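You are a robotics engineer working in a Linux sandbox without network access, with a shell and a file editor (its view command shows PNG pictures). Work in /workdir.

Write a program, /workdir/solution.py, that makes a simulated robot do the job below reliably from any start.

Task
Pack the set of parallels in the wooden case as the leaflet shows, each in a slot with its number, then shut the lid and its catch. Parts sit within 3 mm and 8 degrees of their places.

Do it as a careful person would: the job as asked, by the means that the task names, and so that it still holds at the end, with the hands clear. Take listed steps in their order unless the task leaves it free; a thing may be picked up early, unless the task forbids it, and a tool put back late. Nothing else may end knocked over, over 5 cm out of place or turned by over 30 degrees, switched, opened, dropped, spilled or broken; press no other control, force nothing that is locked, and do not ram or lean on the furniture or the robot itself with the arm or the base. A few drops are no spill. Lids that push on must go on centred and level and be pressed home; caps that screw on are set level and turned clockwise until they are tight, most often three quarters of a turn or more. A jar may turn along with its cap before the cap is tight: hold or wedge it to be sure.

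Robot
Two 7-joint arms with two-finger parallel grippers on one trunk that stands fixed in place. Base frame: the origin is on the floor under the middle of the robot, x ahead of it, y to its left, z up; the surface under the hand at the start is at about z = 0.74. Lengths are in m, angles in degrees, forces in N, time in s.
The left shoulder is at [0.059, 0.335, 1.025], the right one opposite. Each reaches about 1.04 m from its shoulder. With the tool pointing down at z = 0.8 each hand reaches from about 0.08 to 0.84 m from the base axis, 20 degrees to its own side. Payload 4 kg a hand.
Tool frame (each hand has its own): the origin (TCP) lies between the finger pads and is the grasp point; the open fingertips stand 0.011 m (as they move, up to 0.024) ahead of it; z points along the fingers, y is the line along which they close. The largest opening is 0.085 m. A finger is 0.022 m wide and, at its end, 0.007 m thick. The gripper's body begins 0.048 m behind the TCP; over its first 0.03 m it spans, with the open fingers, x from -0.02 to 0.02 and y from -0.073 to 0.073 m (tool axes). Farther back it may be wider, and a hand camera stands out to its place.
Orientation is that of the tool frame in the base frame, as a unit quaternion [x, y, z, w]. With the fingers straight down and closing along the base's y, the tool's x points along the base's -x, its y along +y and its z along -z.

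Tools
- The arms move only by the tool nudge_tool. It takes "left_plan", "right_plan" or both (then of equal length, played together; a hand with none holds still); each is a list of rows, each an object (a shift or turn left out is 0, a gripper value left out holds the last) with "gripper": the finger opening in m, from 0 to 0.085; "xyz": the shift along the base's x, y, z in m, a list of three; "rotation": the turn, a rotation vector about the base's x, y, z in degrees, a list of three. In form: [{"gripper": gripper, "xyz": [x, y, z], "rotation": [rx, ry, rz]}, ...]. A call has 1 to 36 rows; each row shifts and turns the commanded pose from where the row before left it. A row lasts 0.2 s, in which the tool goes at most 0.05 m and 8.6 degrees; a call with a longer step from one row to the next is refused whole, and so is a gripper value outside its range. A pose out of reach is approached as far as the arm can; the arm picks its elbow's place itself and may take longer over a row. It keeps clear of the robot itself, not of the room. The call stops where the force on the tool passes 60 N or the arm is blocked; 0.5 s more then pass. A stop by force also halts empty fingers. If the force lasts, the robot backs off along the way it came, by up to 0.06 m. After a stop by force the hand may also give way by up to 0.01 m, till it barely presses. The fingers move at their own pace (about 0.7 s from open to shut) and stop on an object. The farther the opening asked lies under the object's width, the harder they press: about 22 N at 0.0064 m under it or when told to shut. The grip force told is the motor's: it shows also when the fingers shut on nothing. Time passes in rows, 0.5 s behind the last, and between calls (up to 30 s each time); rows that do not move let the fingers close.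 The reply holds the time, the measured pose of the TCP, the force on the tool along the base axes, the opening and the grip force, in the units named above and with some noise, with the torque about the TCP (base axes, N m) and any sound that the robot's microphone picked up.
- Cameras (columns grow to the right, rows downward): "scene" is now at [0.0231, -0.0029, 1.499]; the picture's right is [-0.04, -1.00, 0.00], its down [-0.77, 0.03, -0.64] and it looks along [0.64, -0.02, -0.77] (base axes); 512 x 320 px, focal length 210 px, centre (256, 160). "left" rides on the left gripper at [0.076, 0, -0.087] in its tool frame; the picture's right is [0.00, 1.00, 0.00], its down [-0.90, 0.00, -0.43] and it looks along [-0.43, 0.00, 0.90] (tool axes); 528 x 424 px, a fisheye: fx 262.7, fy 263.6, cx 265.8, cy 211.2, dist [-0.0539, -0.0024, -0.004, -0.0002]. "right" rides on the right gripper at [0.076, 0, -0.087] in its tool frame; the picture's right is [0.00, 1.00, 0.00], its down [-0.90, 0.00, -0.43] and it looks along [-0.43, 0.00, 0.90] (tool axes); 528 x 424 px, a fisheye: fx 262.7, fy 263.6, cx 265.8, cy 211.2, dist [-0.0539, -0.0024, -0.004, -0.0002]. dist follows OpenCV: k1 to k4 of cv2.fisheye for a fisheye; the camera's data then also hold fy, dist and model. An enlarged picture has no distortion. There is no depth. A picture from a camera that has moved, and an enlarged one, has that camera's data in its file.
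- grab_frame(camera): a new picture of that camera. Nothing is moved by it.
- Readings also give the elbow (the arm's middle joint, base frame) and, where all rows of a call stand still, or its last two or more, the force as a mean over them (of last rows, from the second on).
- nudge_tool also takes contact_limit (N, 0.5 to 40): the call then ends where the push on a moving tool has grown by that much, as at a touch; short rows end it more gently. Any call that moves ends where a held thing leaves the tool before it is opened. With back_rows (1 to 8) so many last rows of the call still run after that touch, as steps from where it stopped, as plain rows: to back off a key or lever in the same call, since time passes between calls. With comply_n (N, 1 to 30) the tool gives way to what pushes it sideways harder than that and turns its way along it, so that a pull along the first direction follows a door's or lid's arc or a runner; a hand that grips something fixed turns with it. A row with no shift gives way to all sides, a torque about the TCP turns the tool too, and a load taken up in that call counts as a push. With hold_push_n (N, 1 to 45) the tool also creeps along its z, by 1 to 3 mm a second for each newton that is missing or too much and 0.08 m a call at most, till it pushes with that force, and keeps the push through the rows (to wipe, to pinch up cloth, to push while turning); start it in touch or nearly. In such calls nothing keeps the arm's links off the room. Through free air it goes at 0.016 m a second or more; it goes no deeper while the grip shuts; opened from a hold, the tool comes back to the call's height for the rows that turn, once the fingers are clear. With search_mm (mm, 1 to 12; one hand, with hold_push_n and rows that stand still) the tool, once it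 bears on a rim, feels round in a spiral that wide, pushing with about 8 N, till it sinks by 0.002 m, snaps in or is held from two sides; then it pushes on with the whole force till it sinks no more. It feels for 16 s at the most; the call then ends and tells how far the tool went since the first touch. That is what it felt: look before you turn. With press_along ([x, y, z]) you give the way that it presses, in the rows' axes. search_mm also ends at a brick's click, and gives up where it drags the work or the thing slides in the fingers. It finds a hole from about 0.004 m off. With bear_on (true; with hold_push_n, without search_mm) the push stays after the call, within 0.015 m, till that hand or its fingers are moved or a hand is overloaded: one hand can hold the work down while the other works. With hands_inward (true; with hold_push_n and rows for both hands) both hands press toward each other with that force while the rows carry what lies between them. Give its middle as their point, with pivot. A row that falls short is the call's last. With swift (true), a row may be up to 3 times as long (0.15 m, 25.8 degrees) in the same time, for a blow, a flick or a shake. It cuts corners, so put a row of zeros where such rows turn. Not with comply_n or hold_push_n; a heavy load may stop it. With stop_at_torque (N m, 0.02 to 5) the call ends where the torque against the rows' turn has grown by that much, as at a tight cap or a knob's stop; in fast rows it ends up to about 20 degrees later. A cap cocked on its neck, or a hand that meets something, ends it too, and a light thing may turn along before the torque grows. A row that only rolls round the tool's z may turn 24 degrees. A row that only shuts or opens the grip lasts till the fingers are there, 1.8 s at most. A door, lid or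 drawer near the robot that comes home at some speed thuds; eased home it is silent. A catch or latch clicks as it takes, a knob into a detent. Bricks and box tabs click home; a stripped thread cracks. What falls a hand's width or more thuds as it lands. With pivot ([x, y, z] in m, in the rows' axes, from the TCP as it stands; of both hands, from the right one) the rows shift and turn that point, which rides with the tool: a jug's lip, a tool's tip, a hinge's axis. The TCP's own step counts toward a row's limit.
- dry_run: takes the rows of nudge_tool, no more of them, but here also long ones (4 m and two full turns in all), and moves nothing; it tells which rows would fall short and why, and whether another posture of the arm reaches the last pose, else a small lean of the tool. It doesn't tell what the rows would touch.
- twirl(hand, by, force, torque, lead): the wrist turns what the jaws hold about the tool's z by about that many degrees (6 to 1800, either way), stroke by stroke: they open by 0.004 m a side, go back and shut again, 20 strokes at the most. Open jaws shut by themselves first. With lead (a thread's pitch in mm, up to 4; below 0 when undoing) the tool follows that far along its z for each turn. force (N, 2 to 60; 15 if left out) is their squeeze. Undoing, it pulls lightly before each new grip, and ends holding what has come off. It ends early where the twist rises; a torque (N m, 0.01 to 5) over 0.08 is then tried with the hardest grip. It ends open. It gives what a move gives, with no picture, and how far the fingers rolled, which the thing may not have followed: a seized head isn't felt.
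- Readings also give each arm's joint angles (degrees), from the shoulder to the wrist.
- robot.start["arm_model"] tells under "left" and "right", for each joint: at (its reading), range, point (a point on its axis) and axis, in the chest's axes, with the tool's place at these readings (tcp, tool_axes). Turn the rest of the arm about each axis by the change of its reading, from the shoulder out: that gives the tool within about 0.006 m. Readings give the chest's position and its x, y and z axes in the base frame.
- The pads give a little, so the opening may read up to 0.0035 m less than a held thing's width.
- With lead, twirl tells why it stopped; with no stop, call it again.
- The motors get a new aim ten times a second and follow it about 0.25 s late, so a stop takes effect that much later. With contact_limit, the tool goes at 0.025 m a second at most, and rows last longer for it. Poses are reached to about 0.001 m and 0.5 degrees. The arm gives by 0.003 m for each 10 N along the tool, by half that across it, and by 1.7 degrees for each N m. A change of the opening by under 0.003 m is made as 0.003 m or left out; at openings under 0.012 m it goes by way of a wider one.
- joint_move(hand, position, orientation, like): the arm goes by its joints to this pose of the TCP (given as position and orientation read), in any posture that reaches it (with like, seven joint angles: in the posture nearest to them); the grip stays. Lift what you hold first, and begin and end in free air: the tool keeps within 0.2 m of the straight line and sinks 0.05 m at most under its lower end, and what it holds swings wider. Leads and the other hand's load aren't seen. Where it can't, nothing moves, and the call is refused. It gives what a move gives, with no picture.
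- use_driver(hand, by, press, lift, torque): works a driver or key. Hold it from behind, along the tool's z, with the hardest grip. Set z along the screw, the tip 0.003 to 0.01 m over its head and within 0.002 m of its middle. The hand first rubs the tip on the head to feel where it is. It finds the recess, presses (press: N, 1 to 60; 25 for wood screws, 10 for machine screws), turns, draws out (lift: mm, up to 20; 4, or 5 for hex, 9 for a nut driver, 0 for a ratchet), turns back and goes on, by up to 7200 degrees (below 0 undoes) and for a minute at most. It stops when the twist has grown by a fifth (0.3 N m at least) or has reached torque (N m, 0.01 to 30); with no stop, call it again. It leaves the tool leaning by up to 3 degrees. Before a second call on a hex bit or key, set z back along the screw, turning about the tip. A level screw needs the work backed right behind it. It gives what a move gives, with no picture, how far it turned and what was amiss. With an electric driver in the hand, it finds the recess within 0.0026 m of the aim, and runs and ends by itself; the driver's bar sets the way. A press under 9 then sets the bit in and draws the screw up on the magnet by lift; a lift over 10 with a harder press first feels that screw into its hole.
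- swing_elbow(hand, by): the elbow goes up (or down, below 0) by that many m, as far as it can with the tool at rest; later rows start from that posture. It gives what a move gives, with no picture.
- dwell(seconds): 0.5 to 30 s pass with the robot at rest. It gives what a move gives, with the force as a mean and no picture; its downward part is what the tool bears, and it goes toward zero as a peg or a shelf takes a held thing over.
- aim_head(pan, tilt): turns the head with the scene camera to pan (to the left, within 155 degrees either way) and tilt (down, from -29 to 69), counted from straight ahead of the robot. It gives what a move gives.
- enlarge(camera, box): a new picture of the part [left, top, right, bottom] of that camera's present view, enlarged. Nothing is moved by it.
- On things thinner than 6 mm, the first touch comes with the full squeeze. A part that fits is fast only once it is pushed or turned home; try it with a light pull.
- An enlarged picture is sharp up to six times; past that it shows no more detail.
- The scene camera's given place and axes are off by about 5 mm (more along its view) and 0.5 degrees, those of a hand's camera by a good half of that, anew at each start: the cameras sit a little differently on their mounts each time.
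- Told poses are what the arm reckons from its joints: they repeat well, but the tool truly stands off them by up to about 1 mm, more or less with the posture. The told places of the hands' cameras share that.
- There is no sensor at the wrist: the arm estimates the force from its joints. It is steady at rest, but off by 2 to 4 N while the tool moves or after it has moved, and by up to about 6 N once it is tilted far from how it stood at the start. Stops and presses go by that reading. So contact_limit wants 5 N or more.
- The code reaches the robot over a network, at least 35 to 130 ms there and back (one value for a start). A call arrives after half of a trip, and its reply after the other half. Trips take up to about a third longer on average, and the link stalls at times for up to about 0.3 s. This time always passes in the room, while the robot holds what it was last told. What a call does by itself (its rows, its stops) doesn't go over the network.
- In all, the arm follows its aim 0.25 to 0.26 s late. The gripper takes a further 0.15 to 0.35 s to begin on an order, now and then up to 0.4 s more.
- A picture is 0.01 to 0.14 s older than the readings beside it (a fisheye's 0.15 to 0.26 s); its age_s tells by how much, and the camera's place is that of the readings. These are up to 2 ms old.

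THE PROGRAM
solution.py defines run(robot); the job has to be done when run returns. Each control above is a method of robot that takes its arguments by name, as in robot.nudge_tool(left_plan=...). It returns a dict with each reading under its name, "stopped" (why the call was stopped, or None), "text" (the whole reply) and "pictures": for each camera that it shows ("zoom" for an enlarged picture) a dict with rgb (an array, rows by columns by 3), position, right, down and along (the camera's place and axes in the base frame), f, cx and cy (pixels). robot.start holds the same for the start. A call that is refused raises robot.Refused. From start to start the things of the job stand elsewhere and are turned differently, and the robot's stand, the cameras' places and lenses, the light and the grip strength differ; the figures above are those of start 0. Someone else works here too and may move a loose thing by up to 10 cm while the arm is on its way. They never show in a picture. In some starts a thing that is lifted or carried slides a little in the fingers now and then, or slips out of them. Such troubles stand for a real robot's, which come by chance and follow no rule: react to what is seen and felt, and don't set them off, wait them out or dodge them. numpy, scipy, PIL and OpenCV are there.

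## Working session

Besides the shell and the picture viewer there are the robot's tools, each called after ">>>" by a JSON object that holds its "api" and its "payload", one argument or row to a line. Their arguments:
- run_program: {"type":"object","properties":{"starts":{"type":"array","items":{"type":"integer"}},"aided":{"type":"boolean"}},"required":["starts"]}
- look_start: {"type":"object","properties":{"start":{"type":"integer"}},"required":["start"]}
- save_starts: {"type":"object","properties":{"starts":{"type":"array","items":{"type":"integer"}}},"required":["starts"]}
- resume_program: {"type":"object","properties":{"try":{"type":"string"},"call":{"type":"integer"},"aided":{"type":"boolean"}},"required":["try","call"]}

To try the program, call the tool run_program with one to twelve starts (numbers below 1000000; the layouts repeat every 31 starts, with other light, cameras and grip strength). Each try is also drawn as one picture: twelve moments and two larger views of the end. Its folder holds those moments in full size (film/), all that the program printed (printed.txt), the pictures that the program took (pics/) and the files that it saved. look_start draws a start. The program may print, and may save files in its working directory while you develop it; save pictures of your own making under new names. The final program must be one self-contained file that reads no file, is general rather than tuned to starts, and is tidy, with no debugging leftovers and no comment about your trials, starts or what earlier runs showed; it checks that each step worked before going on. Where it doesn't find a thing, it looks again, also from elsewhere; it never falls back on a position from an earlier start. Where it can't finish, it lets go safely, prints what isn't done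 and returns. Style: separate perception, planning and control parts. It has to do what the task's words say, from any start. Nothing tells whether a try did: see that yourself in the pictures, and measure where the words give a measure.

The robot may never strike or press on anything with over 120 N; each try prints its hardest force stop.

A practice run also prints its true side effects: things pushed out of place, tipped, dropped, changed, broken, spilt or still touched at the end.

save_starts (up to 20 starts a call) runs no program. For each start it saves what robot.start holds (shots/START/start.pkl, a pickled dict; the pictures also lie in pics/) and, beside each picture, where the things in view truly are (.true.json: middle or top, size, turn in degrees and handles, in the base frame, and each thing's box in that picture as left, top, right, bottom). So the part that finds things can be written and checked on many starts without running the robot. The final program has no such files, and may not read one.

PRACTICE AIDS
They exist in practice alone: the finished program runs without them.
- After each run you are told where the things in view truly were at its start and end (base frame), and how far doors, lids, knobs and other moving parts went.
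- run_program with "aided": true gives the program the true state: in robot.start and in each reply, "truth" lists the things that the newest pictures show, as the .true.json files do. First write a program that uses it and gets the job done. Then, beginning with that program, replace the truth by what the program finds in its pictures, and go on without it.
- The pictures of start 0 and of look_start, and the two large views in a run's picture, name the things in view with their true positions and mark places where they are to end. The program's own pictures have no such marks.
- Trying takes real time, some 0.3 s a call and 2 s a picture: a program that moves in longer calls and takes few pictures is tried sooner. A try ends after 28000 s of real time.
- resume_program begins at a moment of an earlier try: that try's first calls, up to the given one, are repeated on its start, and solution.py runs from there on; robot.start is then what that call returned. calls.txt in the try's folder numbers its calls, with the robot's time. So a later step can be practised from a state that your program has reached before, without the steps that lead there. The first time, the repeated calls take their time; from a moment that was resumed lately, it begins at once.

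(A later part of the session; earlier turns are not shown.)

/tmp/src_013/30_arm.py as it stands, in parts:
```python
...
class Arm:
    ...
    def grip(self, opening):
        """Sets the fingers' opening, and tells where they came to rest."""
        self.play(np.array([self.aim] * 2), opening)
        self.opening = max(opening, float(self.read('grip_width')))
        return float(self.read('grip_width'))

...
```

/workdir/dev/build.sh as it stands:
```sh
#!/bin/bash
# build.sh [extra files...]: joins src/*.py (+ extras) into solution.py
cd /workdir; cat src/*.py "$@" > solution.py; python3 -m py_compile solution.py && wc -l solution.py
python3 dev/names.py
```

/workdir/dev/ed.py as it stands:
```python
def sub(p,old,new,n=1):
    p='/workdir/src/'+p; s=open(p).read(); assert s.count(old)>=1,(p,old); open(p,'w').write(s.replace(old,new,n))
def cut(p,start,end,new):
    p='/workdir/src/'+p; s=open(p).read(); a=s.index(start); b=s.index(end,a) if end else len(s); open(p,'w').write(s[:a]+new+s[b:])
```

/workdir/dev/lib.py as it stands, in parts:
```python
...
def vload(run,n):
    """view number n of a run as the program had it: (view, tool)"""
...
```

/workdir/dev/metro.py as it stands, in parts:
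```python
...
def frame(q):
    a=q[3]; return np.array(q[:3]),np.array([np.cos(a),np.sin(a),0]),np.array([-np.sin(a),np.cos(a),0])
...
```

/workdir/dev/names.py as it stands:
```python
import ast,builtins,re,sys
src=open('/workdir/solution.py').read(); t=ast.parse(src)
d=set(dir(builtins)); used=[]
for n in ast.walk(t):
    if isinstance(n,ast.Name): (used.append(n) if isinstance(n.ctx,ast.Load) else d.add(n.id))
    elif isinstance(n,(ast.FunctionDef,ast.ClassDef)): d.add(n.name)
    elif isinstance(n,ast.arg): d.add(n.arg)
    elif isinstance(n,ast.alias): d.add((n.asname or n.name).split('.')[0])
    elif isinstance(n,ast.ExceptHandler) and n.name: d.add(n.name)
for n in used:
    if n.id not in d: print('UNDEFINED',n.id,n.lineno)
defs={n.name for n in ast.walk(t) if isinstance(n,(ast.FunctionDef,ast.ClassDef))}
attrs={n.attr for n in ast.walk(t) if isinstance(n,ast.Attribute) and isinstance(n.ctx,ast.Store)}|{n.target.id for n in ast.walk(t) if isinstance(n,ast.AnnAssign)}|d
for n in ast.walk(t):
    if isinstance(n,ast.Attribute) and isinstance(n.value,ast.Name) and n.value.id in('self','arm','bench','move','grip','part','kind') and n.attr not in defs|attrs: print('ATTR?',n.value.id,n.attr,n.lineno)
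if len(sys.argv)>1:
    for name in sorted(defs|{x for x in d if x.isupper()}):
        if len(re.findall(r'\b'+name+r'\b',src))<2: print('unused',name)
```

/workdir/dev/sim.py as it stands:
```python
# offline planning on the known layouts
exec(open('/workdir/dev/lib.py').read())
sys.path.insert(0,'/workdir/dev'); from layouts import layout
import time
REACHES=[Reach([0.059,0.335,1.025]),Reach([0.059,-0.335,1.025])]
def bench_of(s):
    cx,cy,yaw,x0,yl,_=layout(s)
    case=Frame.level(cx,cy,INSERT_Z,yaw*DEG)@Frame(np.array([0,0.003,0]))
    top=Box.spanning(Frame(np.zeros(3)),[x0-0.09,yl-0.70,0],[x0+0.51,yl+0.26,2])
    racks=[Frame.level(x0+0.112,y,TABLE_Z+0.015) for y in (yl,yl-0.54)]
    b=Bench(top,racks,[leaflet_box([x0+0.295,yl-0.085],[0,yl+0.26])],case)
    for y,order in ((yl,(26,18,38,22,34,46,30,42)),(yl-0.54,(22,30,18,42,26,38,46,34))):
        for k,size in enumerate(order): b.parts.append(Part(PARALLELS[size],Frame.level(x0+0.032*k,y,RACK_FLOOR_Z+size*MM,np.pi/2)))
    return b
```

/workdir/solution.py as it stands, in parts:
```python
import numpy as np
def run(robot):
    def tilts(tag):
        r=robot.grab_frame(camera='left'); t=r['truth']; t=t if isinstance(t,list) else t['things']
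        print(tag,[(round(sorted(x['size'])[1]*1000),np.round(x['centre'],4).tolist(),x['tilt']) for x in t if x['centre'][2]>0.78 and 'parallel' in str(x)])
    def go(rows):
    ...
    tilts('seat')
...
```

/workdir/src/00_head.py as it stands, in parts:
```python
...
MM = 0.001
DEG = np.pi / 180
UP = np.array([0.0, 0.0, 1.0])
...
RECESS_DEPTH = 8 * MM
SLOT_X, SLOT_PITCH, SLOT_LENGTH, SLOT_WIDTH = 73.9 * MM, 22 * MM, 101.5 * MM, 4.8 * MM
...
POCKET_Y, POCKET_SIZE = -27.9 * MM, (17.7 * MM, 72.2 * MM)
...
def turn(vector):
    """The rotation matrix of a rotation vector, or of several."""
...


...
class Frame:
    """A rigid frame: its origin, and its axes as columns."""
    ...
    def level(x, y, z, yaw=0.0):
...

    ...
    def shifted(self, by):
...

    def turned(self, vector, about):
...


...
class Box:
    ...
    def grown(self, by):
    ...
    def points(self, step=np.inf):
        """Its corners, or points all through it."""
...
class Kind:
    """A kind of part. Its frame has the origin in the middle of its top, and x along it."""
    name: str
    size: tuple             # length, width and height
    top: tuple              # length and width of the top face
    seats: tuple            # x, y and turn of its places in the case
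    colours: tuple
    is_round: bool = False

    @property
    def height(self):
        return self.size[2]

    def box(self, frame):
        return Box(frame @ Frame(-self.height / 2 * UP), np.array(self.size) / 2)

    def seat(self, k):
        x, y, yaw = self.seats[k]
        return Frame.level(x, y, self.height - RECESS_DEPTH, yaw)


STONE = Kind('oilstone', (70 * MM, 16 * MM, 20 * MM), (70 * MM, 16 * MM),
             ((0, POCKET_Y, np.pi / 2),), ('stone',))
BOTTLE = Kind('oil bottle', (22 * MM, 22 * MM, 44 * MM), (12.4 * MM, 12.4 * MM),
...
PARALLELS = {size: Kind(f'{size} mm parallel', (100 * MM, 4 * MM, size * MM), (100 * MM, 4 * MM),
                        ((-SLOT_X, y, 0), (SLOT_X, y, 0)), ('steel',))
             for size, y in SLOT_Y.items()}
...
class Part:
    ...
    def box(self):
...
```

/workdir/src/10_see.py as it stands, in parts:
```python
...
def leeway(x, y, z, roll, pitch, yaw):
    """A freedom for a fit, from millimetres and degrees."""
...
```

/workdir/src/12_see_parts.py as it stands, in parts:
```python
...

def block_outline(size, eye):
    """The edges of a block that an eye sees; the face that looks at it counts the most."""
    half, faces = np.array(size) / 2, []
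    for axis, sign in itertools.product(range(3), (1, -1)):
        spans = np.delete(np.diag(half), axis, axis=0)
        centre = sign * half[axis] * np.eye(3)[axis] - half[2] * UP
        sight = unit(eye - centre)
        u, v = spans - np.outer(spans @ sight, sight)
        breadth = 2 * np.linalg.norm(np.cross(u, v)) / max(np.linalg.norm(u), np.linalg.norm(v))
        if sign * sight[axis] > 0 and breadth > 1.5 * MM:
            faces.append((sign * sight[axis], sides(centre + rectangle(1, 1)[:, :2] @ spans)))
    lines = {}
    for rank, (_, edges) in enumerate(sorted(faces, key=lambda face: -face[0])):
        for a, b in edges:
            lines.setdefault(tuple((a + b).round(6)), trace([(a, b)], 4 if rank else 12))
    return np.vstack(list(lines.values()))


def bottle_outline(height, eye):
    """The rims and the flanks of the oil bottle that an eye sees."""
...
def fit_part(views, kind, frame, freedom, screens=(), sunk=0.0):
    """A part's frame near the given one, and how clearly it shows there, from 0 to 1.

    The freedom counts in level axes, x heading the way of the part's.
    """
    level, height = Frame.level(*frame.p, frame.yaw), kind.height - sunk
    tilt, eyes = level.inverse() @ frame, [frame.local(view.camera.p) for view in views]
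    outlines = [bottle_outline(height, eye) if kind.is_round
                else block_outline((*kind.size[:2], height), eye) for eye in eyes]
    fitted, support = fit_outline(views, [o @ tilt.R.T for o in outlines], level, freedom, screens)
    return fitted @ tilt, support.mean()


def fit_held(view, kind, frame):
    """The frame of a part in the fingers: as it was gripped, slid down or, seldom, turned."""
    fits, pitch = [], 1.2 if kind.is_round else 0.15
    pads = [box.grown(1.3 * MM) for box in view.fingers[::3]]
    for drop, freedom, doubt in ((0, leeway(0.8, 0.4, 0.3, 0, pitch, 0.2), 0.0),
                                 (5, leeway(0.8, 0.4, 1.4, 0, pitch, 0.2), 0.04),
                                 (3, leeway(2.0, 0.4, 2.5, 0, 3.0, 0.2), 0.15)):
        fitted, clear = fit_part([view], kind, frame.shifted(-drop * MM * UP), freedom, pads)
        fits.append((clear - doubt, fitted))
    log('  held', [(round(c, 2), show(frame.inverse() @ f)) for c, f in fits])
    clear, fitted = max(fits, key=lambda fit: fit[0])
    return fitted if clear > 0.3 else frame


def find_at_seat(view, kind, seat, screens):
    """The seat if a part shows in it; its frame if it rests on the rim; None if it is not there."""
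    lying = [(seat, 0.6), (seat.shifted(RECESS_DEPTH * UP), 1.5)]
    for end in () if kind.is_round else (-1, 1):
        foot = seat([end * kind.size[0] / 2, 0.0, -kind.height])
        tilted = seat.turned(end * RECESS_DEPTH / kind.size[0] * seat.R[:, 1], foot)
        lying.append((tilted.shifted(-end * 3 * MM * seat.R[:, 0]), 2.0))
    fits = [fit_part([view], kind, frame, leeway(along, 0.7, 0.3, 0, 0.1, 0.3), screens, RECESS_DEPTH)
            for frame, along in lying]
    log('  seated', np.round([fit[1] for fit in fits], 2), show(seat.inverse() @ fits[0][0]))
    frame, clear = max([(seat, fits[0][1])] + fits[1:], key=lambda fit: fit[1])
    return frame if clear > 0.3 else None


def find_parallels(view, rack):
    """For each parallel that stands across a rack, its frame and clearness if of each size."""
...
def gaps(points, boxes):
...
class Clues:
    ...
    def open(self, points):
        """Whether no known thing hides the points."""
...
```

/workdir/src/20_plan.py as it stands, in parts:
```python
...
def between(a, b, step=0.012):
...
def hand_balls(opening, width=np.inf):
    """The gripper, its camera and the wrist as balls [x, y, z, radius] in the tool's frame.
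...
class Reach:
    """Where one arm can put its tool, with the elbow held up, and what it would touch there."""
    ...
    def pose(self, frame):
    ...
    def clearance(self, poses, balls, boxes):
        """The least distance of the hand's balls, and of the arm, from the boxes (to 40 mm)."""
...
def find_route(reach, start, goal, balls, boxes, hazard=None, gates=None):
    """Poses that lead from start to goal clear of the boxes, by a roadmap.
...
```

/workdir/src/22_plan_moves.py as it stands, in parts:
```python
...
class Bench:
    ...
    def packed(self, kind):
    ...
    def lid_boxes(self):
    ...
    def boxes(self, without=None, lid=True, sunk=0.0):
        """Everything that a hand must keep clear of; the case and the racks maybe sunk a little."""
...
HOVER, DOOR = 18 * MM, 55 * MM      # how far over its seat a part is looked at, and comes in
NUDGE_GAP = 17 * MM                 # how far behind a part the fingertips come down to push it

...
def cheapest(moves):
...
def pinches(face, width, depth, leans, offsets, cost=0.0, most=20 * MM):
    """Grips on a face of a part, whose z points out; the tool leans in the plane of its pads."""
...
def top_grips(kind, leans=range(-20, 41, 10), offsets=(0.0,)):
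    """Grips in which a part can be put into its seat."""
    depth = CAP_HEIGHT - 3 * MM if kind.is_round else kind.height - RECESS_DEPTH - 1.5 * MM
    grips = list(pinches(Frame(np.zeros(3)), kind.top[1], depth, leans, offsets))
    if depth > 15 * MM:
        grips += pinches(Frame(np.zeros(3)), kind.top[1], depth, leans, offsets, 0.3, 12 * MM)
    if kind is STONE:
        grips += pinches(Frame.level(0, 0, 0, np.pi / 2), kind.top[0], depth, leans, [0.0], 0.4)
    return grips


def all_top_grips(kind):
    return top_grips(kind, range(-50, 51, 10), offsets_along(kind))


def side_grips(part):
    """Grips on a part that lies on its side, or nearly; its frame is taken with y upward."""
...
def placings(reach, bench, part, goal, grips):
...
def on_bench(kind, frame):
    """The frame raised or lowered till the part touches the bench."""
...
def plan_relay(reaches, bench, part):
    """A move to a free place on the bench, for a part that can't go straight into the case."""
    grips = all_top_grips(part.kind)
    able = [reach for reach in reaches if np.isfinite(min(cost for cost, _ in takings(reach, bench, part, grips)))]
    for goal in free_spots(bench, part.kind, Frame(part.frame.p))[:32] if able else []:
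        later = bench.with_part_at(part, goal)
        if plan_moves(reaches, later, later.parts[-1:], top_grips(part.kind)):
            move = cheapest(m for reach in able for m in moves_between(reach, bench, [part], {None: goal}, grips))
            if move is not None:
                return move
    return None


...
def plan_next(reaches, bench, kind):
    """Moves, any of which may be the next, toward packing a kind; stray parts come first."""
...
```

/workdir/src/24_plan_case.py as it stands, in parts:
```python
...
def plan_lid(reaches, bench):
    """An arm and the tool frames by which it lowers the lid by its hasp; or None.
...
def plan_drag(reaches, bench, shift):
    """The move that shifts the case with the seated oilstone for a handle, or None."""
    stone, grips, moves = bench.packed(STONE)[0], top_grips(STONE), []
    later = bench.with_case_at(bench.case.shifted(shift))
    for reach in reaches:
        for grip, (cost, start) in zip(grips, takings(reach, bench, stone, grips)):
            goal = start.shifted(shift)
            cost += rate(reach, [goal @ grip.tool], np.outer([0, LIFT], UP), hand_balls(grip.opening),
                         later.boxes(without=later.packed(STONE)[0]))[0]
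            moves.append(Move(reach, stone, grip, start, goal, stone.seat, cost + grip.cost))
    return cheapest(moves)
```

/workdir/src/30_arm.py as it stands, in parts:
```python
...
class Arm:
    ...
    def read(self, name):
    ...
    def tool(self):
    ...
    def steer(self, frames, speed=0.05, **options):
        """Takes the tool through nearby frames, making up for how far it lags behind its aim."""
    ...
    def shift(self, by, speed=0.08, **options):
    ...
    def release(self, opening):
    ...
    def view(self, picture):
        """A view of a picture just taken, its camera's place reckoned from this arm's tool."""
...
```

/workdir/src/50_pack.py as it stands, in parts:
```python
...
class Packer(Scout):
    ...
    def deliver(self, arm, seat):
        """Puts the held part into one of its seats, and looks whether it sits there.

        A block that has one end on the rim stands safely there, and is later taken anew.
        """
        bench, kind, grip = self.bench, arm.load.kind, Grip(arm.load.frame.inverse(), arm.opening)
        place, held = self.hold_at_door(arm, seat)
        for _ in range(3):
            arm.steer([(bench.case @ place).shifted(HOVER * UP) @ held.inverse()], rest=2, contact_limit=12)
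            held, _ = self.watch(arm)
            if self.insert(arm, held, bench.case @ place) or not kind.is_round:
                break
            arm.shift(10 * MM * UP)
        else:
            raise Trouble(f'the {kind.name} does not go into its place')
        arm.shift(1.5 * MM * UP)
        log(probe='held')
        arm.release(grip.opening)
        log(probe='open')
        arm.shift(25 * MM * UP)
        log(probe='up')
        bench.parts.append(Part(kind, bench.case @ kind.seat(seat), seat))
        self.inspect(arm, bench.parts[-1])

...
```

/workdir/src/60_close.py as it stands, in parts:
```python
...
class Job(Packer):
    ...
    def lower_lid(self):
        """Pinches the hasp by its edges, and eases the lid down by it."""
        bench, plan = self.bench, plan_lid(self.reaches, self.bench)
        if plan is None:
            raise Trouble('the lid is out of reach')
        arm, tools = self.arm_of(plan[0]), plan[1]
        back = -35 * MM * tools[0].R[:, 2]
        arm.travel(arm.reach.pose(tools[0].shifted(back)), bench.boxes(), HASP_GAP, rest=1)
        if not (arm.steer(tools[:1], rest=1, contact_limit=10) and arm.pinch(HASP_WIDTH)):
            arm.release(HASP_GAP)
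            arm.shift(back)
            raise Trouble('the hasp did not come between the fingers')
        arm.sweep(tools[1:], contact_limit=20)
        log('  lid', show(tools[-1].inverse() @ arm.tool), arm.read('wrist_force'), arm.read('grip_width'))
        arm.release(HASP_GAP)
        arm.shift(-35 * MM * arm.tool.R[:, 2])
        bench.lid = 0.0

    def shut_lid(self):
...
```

```bash
cd /workdir && export OMP_NUM_THREADS=1; for f in runs/02[12]_*/log.txt; do awk -v r=${f:5:12} '/TAKE/{k=$4; t=$0} /pinch/{e=($4>0.06)} /held| seat |seated/{ if (e && k=="oilstone") {if (t) print r,t; t=""; print "   ",$3,$4,$5,$6,$7,$8,$9,$10}}' $f; done | cut -c1-150; cat > /tmp/t45.py <<'E'
exec(open('/workdir/dev/sim.py').read())
for s in range(31):
    b=bench_of(s); g=top_grips(STONE); st=Part(STONE,Frame.level(0.5,0,0.76)); side=[];end=[]
    for r in REACHES:
        for gg,(c,_) in zip(g,placings(r,b,st,b.case@STONE.seat(0),g)): (end if gg.width>0.05 else side).append(c+gg.cost)
    print(s,f'{min(side):.1f}/{min(end):.1f}',end='  ')
E
python3 /tmp/t45.py
```

```text
021_start0/l  275.4 v040 TAKE oilstone right [-0.1, 0.5, -0.9, -0.0, 0.0, -0.2] 0.45 cost 1.6 grip [0.0, 0.0, 5.6]
    held [(0.31, [-0.8, 0.1, -0.9, 0.0, -0.0, -0.0]),
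    held [(0.3, [-0.4, -0.0, -0.9, 0.0, -0.0, -0.0]),
    seat [1.1, 0.3, -1.6, 0.2, 0.1, -0.2] [-2.9
    seated [0.53 0.16 0.36 0.38] [0.8, 1.1, -0.1,
021_start21/  244.4 v034 TAKE oilstone right [0.1, 0.9, -0.9, 0.0, 0.0, 0.4] 0.58 cost 2.22 grip [-0.0, -5.5, 8.4]
    held [(0.35, [1.2, 0.7, -0.1, 0.0, 0.0, 0.1]),
    held [(0.38, [1.2, 0.7, -0.1, -0.0, -0.0, 0.0]),
    seat [0.9, 0.1, -2.6, -0.0, -0.2, -0.1] [-0.4
    seated [0.54 0.14 0.38 0.33] [0.9, 1.0, -0.1,
021_start5/l  174.3 v026 TAKE oilstone right [-0.4, 0.4, -0.9, 0.0, -0.0, 0.2] 0.61 cost 1.24 grip [-0.0, -5.5, 8.4]
    astray seat False width 70.0 play 0.012 tool
021_start5/l  199.3 v031 TAKE oilstone right [-0.5, -0.2, -0.9, 0.0, -0.0, 0.2] 0.61 cost 1.24 grip [-0.0, -5.5, 8.4]
    held [(0.34, [0.6, 0.9, -0.0, -0.0, 0.0, 0.0]),
    held [(0.36, [0.6, 0.9, -0.0, 0.0, -0.0, -0.0]),
    seat [1.3, -0.4, -2.9, -0.3, 0.1, -0.3] [-1.3
    seated [0.53 0.37 0.44 0.47] [0.8, -0.2, -0.0,
022_start63/  254.2 v036 TAKE oilstone right [0.0, 0.0, -0.9, 0.0, -0.0, -0.3] 0.5 cost 1.09 grip [-0.0, -2.8, 7.3]
    seated [0.53 0.28 0.37 0.42] [1.6, -0.4, -0.1,
022_start64/  176.9 v026 TAKE oilstone right [0.5, 0.7, -0.9, -0.0, 0.0, -0.0] 0.46 cost 1.16 grip [-0.0, -2.8, 7.3]
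    seated [0.49 0.34 0.35 0.41] [0.9, 0.0, -0.0,
022_start65/  200.3 v031 TAKE oilstone right [-0.4, 0.2, -0.9, 0.0, 0.0, 0.1] 0.52 cost 0.92 grip [-0.0, -2.8, 7.3]
    held [(0.44, [-0.3, 0.5, -0.9, -0.0, -0.0, -0.0]),
    held [(0.48, [0.4, 0.9, -0.1, 0.0, 0.0, 0.0]),
    seat [1.3, 0.3, 4.3, 0.7, -0.0, -0.2] [-1.3
    seated [0.31 0.21 0.25 0.24] [-0.4, 0.4, 0.0,
022_start65/  272.7 v041 TAKE oilstone left [0.7, -0.9, -1.5, 0.0, -0.0, 0.0] 0.64 cost 1.95 grip [-0.0, -5.5, 8.4]
    held [(0.59, [-0.2, 1.2, -0.9, -0.0, -0.0, 0.0]),
    held [(0.61, [0.4, 1.2, -0.9, -0.0, 0.0, 0.0]),
    seat [1.2, 0.5, -2.0, 0.1, 0.3, -0.1] [-2.6
    seated [0.54 0.14 0.34 0.34] [-0.6, -0.7, -0.2,
022_start65/  315.1 v045 TAKE oilstone right [1.8, 0.4, -0.9, -0.0, -0.0, -0.3] 0.51 cost 0.98 grip [-0.0, -2.8, 7.3]
    seated [0.53 0.35 0.37 0.37] [0.8, -0.1, -0.1,
022_start68/  173.0 v024 TAKE oilstone right [-0.3, -0.1, -0.9, 0.0, 0.0, -0.1] 0.5 cost 0.76 grip [0.0, 0.0, 5.6]
    held [(0.42, [0.0, 0.2, -0.9, -0.0, 0.0, -0.0]),
    held [(0.44, [-0.0, 0.6, -0.9, -0.0, 0.0, 0.0]),
    seat [0.4, -0.6, -1.1, 0.1, 0.4, -0.2] [-1.4
    seated [0.53 0.25 0.41 0.35] [-0.4, -0.5, -0.1,
022_start70/  281.8 v037 TAKE oilstone right [1.3, -0.2, -0.9, -0.0, -0.0, -0.1] 0.47 cost 1.06 grip [-0.0, -2.8, 7.3]
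    seated [0.52 0.23 0.38 0.36] [0.1, 0.7, -0.1,
022_start72/  204.6 v026 TAKE oilstone left [-1.3, 1.3, -0.9, 0.0, 0.0, -0.1] 0.49 cost 0.98 grip [-0.0, -2.8, 7.3]
    seated [0.54 0.26 0.45 0.38] [-0.4, 0.8, -0.1,
0 0.6/0.7  1 0.7/0.8  2 0.6/0.9  3 0.7/0.7  4 0.9/1.6  5 0.7/0.7  6 0.6/0.7  7 0.6/0.7  8 0.7/0.8  9 0.6/0.7  10 0.7/0.7  11 0.6/0.7  12 0.6/0.7  13 0.7/0.7  14 0.6/0.8  15 0.6/0.7  16 0.6/0.7  17 0.7/0.8  18 0.6/0.7  19 1.0/2.6  20 0.7/0.7  21 0.6/0.7  22 0.7/1.2  23 0.6/0.7  24 0.7/0.7  25 1.2/1.4  26 0.6/0.7  27 0.7/0.7  28 0.6/0.7  29 0.6/0.8  30 0.7/0.8  
```

```bash
cd /workdir && python3 - <<'E'
exec(open('dev/ed.py').read())
sub('00_head.py',"""    colours: tuple
    is_round: bool = False
""","""    colours: tuple
    bevel: float = 0.0      # how far inside its true edges it seems to end
    is_round: bool = False
""")
sub('00_head.py',"((0, POCKET_Y, np.pi / 2),), ('stone',))","((0, POCKET_Y, np.pi / 2),), ('stone',), 0.35 * MM)")
sub('00_head.py',"((-SLOT_X, y, 0), (SLOT_X, y, 0)), ('steel',))","((-SLOT_X, y, 0), (SLOT_X, y, 0)), ('steel',), 0.15 * MM)")
sub('12_see_parts.py','''def block_outline(size, eye):
    """The edges of a block that an eye sees; the face that looks at it counts the most."""
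    half, faces = np.array(size) / 2, []
    for axis, sign in itertools.product(range(3), (1, -1)):
        spans = np.delete(np.diag(half), axis, axis=0)
        centre = sign * half[axis] * np.eye(3)[axis] - half[2] * UP
''','''def block_outline(kind, height, eye):
    """The edges of a block that an eye sees; the face that looks at it counts the most."""
    half, faces = np.r_[kind.size[:2], height] / 2 - kind.bevel, []
    for axis, sign in itertools.product(range(3), (1, -1)):
        spans = np.delete(np.diag(half), axis, axis=0)
        centre = sign * half[axis] * np.eye(3)[axis] - height / 2 * UP
''')
sub('12_see_parts.py','''    outlines = [bottle_outline(height, eye) if kind.is_round
                else block_outline((*kind.size[:2], height), eye) for eye in eyes]
''','''    outlines = [bottle_outline(height, eye) if kind.is_round else block_outline(kind, height, eye)
                for eye in eyes]
''')
sub('12_see_parts.py','''    fits, pitch = [], 1.2 if kind.is_round else 0.15
    pads = [box.grown(1.3 * MM) for box in view.fingers[::3]]
    for drop, freedom, doubt in ((0, leeway(0.8, 0.4, 0.3, 0, pitch, 0.2), 0.0),
                                 (5, leeway(0.8, 0.4, 1.4, 0, pitch, 0.2), 0.04),
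''','''    pads, fits = [box.grown(1.3 * MM) for box in view.fingers[::3]], []
    for drop, freedom, doubt in ((0, leeway(0.8, 0.4, 0.3, 0, 0.15, 0.2), 0.0),
                                 (5, leeway(0.8, 0.4, 1.4, 0, 0.15, 0.2), 0.04),
''')
sub('12_see_parts.py',"    return frame if clear > 0.3 else None\n\n\ndef find_parallels","    return frame if clear > 0.38 else None\n\n\ndef find_parallels")
sub('22_plan_moves.py','''    if kind is STONE:
        grips += pinches(Frame.level(0, 0, 0, np.pi / 2), kind.top[0], depth, leans, [0.0], 0.4)
    return grips
''','''    return grips


def long_grips(kind):
    """Grips on both ends of the oilstone. It swivels in them at a touch, so they can't seat it."""
    top, depth = Frame.level(0, 0, 0, np.pi / 2), kind.height - RECESS_DEPTH - 1.5 * MM
    return list(pinches(top, kind.top[0], depth, range(-20, 51, 10), [0.0], 0.4)) if kind is STONE else []
''')
sub('22_plan_moves.py',"    grips = all_top_grips(part.kind)\n","    grips = all_top_grips(part.kind) + long_grips(part.kind)\n")
sub('24_plan_case.py',"bench.packed(STONE)[0], top_grips(STONE), []","bench.packed(STONE)[0], top_grips(STONE) + long_grips(STONE), []")
sub('50_pack.py','''        arm.shift(1.5 * MM * UP)
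        log(probe='held')
        arm.release(grip.opening)
        log(probe='open')
        arm.shift(25 * MM * UP)
        log(probe='up')
''','''        lean = RELEASE_LEAN * (kind in PARALLELS.values()) * bench.case.R[:, 0]
        arm.steer([arm.tool.turned(lean, (bench.case @ place)(-kind.height * UP)).shifted(1.5 * MM * UP)])
        arm.release(grip.opening)
        arm.shift(28 * MM * UP)
''')
sub('22_plan_moves.py',"NUDGE_GAP = 17","RELEASE_LEAN = 3 * DEG              # off a parallel's taller neighbour, for the fingers to open\nNUDGE_GAP = 17")
E
grep -n block_outline dev/*.py | head -3
awk '$1>170 && $1<380' runs/022_start66/log.txt | grep -v "guess\|stage\|  case\|pinch" | cut -c1-150;  awk '$1>555 && $1<720' runs/022_start70/log.txt | grep -v "stage\|  case\|held" | cut -c1-170
```

```text
 176.2 v026 TAKE oilstone right [-0.2, -0.4, -0.0, -0.0, 0.0, 0.1] 0.02 cost 1.28 grip [-8.2, 0.0, 15.7]
 176.2 v026 TROUBLE the oilstone is not where it was
 195.6 v030 FOUND oilstone near [ 0.4903 -0.1158] 4 moved []
 221.0 v034 FOUND oilstone near [ 0.4667 -0.1942] 4 moved []
 230.0 v035 TAKE oilstone right [0.5, 0.1, -0.0, -0.0, -0.0, -0.1] 0.59 cost 1.2 grip [-8.2, 0.0, 15.7]
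 239.2 v035 !! right stopped in row 18 (right hand): the held thing left the tool; the commanded pose is now the measured one [] False [-15.6  40.7 -2
 239.2 v035 TROUBLE the oilstone slipped out of the fingers
 249.3 v037   elbow right 0.0389556975721459
 259.0 v039 FOUND oilstone near [ 0.5477 -0.2306] 4 moved []
 286.8 v043 FOUND oilstone near [ 0.4676 -0.2325] 4 moved []
 296.3 v044 TAKE oilstone right [-0.2, -0.9, -0.1, -0.0, 0.1, -0.0] 0.59 cost 3.64 grip [-22.4, 16.1, -10.0]
 306.7 v044 !! right stopped in row 22 (right hand): the held thing left the tool; the commanded pose is now the measured one [] False [45.1 42.4 -3.1
 306.7 v044 TROUBLE the oilstone slipped out of the fingers
 324.8 v046   elbow left 0.03756323778234516
 331.2 v048 FOUND oilstone near [0.4878 0.0858] 4 moved []
 344.1 v049 TAKE oilstone right [1.0, -0.0, -0.2, 0.0, -0.0, 0.1] 0.6 cost 1.55 grip [-8.2, 0.0, 15.7]
 357.1 v050   held [(0.54, [0.2, -0.1, -0.9, 0.0, -0.1, -0.1]), (0.58, [-0.0, 0.0, -2.2, 0.0, 0.0, -0.0]), (0.47, [-0.0, 0.0, -2.6, 0.0, 0.7, -0.0])]
 359.8 v051   held [(0.64, [1.4, 0.0, 0.2, 0.0, 0.0, 0.0]), (0.64, [-0.1, -0.0, -2.4, 0.0, 0.0, 0.0]), (0.53, [-0.1, -0.0, -2.6, 0.0, 0.3, 0.0])]
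 366.8 v051   seat [1.9, 0.5, 1.0, -0.1, -0.0, -0.1] [-3.   0.3  9.8]
 373.1 v052   seated [0.59 0.38 0.48 0.47] [-0.1, 0.3, -0.0, -0.0, -0.0, -0.0]
 373.1 v052 DRAG [array([-0.15,  0.  ,  0.  ])] 1.430429513107947
 557.4 v066   seated [0.65 0.27 0.41 0.39] [-0.8, 0.4, -0.8, -0.0, 0.0, 0.0]
 565.8 v066   elbow right 0.043375166595141845
 565.8 v067 TAKE 34 mm parallel right [-2.0, 2.6, 0.0, 0.0, 0.0, 0.9] 0.59 cost 1.65 grip [4.2, 0.0, 3.6]
 572.1 v067 TROUBLE the 34 mm parallel did not come between the fingers
 588.9 v071   guess 34 mm parallel 0.48 0.42 [ 0.713 -0.345  0.763] [-0.    0.21  0.98] 1.0 True
 588.9 v071   guess 34 mm parallel 0.42 0.42 [ 0.713 -0.345  0.763] [ 0.    0.22 -0.97] 1.0 True
 588.9 v071   guess 34 mm parallel 0.37 0.44 [ 0.713 -0.345  0.762] [0.   0.21 0.98] 1.0 True
 588.9 v071   guess 34 mm parallel 0.34 0.42 [ 0.713 -0.345  0.764] [ 0.   -0.21  0.98] 1.0 True
 588.9 v071   guess 34 mm parallel 0.34 0.41 [ 0.713 -0.345  0.764] [ 0.02 -0.21  0.98] 0.99 True
 588.9 v071   guess 34 mm parallel 0.33 0.41 [ 0.713 -0.345  0.764] [0.01 0.21 0.98] 1.0 True
 588.9 v071 FOUND 34 mm parallel near [ 0.712  -0.3429] 4 moved []
 609.6 v071 PUSH behind [-47.   0.   0.] tool z [ 0.    0.34 -0.94] went [-34.  -1.   6.] [1.7 2.3 0.9]
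 610.9 v071 TROUBLE the 34 mm parallel had to be pushed
 629.4 v075   guess 34 mm parallel 0.49 0.42 [ 0.707 -0.345  0.764] [-0.   -0.21  0.98] 0.96 True
 629.4 v075   guess 34 mm parallel 0.46 0.42 [ 0.707 -0.345  0.763] [-0.   -0.21  0.98] 0.96 True
 629.4 v075   guess 34 mm parallel 0.39 0.43 [ 0.707 -0.345  0.763] [-0.   -0.22  0.98] 0.97 True
 629.4 v075   guess 34 mm parallel 0.36 0.42 [ 0.707 -0.345  0.762] [-0.    0.23  0.97] 0.98 True
 629.4 v075   guess 34 mm parallel 0.35 0.42 [ 0.707 -0.345  0.764] [0.01 0.22 0.98] 0.94 True
 629.4 v075   guess 34 mm parallel 0.21 0.2 [ 0.708 -0.347  0.769] [0.02 0.21 0.98] 0.5 True
 629.4 v075 FOUND 34 mm parallel near [ 0.6859 -0.346 ] 4 moved []
 646.3 v076 TAKE 34 mm parallel right [-0.0, 0.3, -0.1, 0.0, 0.0, 0.2] 0.62 cost 1.71 grip [4.2, 0.0, 11.6]
 650.0 v076   pinch 0.004 [-1.3  1.9  2.1]
 675.2 v078   seat [0.3, -0.1, -0.3, -0.5, 0.2, -0.0] [-3.9  0.3  9.2]
 683.4 v079   seated [0.61 0.28 0.37 0.38] [0.3, -0.3, -0.6, 0.0, -0.0, -0.0]
 690.7 v080 TAKE 30 mm parallel right [0.9, 0.2, 0.1, -0.0, 0.0, 0.0] 0.73 cost 1.59 grip [-4.2, 0.0, 11.6]
 694.5 v080   pinch 0.004 [ 0.2 -0.2  2.1]
 717.5 v082   seat [1.6, 0.3, 0.3, -0.1, -0.1, 0.0] [-4.5 -1.5 11.6]
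```

```bash
cd /workdir && export OMP_NUM_THREADS=1; awk '$2>1000 && $2<1023' runs/022_start70/calls.txt | tr '\n' ';'; cat > /tmp/t46.py <<'E'
exec(open('/workdir/dev/lib.py').read())
REACHES=[Reach([0.059,0.335,1.025]),Reach([0.059,-0.335,1.025])]
for run,n in (('022_start70',112),('022_start63',102),('022_start64',92),('022_start65',111),('022_start66',119),('022_start68',92),('022_start71',90),('022_start72',92)):
    v,tool=vload(run,n); b=v.bench; reach,tools=plan_lid(REACHES,b); t=tools[-1]; start=reach.pose(t.shifted(-0.035*t.R[:,2]))
    way=[start]+find_route(reach,start,reach.pose(tool),hand_balls(HASP_GAP),b.boxes())
    ps=np.vstack([between(a,c,0.004) for a,c in zip(way,way[1:])])
    print(run,reach.shoulder[1],(b.case.R.T@t.R[:,2]).round(2),len(way),[round(reach.clearance(ps,hand_balls(HASP_GAP),[bx]).min()/MM,1) for bx in lid_boxes(b.case,0.0)])
E
python3 /tmp/t46.py
```

```text
455 1008.4 s nudge_tool;456 1012.0 s nudge_tool;457 1014.3 s nudge_tool;458 1015.7 s nudge_tool;459 1021.6 s nudge_tool;460 1021.7 s enlarge;022_start70 -0.335 [-0.   -0.34 -0.94] 2 [np.float64(0.6), np.float64(0.6), np.float64(40.0), np.float64(40.0), np.float64(40.0), np.float64(15.9)]
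022_start63 -0.335 [ 0.   -0.17 -0.99] 2 [np.float64(8.4), np.float64(8.4), np.float64(40.0), np.float64(40.0), np.float64(40.0), np.float64(18.1)]
022_start64 0.335 [-0.   -0.34 -0.94] 2 [np.float64(3.1), np.float64(3.1), np.float64(40.0), np.float64(40.0), np.float64(40.0), np.float64(15.9)]
022_start65 0.335 [-0.   -0.34 -0.94] 2 [np.float64(3.1), np.float64(3.1), np.float64(40.0), np.float64(40.0), np.float64(40.0), np.float64(15.9)]
022_start66 -0.335 [-0.   -0.17 -0.98] 2 [np.float64(8.4), np.float64(8.4), np.float64(40.0), np.float64(40.0), np.float64(40.0), np.float64(18.1)]
022_start68 -0.335 [-0.    0.64 -0.77] 2 [np.float64(28.2), np.float64(28.2), np.float64(40.0), np.float64(40.0), np.float64(40.0), np.float64(15.9)]
022_start71 0.335 [ 0.    0.5  -0.87] 2 [np.float64(26.4), np.float64(26.4), np.float64(40.0), np.float64(40.0), np.float64(40.0), np.float64(16.6)]
022_start72 0.335 [-0.    0.77 -0.64] 2 [np.float64(27.5), np.float64(27.5), np.float64(40.0), np.float64(40.0), np.float64(40.0), np.float64(14.5)]
```

```bash
cd /workdir && export OMP_NUM_THREADS=1; python3 - <<'E'
exec(open('dev/ed.py').read())
sub('60_close.py','''        arm.shift(-35 * MM * arm.tool.R[:, 2])
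        bench.lid = 0.0
''','''        arm.shift(bench.case.R @ np.array([0, -12, 80]) * MM)
''')
E
cat > /tmp/t47.py <<'E'
exec(open('/workdir/dev/sim.py').read())
rng=np.random.default_rng(int(sys.argv[1])); from collections import Counter; tally=Counter()
for it in range(int(sys.argv[2])):
    s=int(rng.integers(31)); b=bench_of(s); lying=it%2
    while True:
        p=b.top.frame.p+rng.uniform(-1,1,3)*(b.top.half-0.04); f=Frame.level(p[0],p[1],0,rng.uniform(0,6.3))
        if lying: f=f@Frame(np.zeros(3),turn([np.pi/2,0,0]))
        f=on_bench(STONE,f)
        if p[0]<0.9 and gaps(STONE.box(f).points(0.01),b.boxes()[1:]).min()>0.012: break
    b.parts.append(Part(STONE,f,astray=True)); t=time.process_time(); m=cheapest(plan_next(REACHES,b,STONE))
    what='NONE' if m is None else 'nudge' if isinstance(m,Nudge) else 'over' if m.onward else 'relay' if m.seat is None else 'seat'
    tally[lying,what]+=1
    if what in('NONE','nudge'): print(s,lying,f.p[:2].round(2),round(f.yaw/DEG),what,f'{time.process_time()-t:.0f}s',flush=True)
print(tally)
E
python3 /tmp/t47.py 1 50 > /tmp/o1 & python3 /tmp/t47.py 2 50; wait; cat /tmp/o1
```

```text
11 1 [ 0.81 -0.15] 104 nudge 7s
24 1 [ 0.81 -0.3 ] -78 nudge 6s
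5 1 [0.77 0.56] 71 nudge 2s
29 1 [ 0.8  -0.28] -89 nudge 5s
10 0 [ 0.86 -0.12] -138 nudge 4s
2 1 [ 0.89 -0.25] -105 nudge 5s
Counter({(1, 'over'): 20, (0, 'seat'): 20, (1, 'nudge'): 5, (0, 'relay'): 4, (0, 'nudge'): 1})
4 1 [ 0.52 -0.08] -110 nudge 6s
19 1 [ 0.67 -0.23] 6 nudge 6s
8 1 [ 0.76 -0.43] 76 NONE 15s
28 1 [ 0.85 -0.23] -70 nudge 8s
28 1 [ 0.88 -0.08] 77 nudge 6s
5 0 [ 0.89 -0.1 ] -15 nudge 4s
23 1 [0.77 0.02] -58 nudge 3s
Counter({(0, 'seat'): 21, (1, 'over'): 19, (1, 'nudge'): 5, (0, 'relay'): 3, (1, 'NONE'): 1, (0, 'nudge'): 1})
```

```bash
cd /workdir
dev/build.sh dev/log.py
```

```text
2582 solution.py
ATTR? arm shape 1082
```

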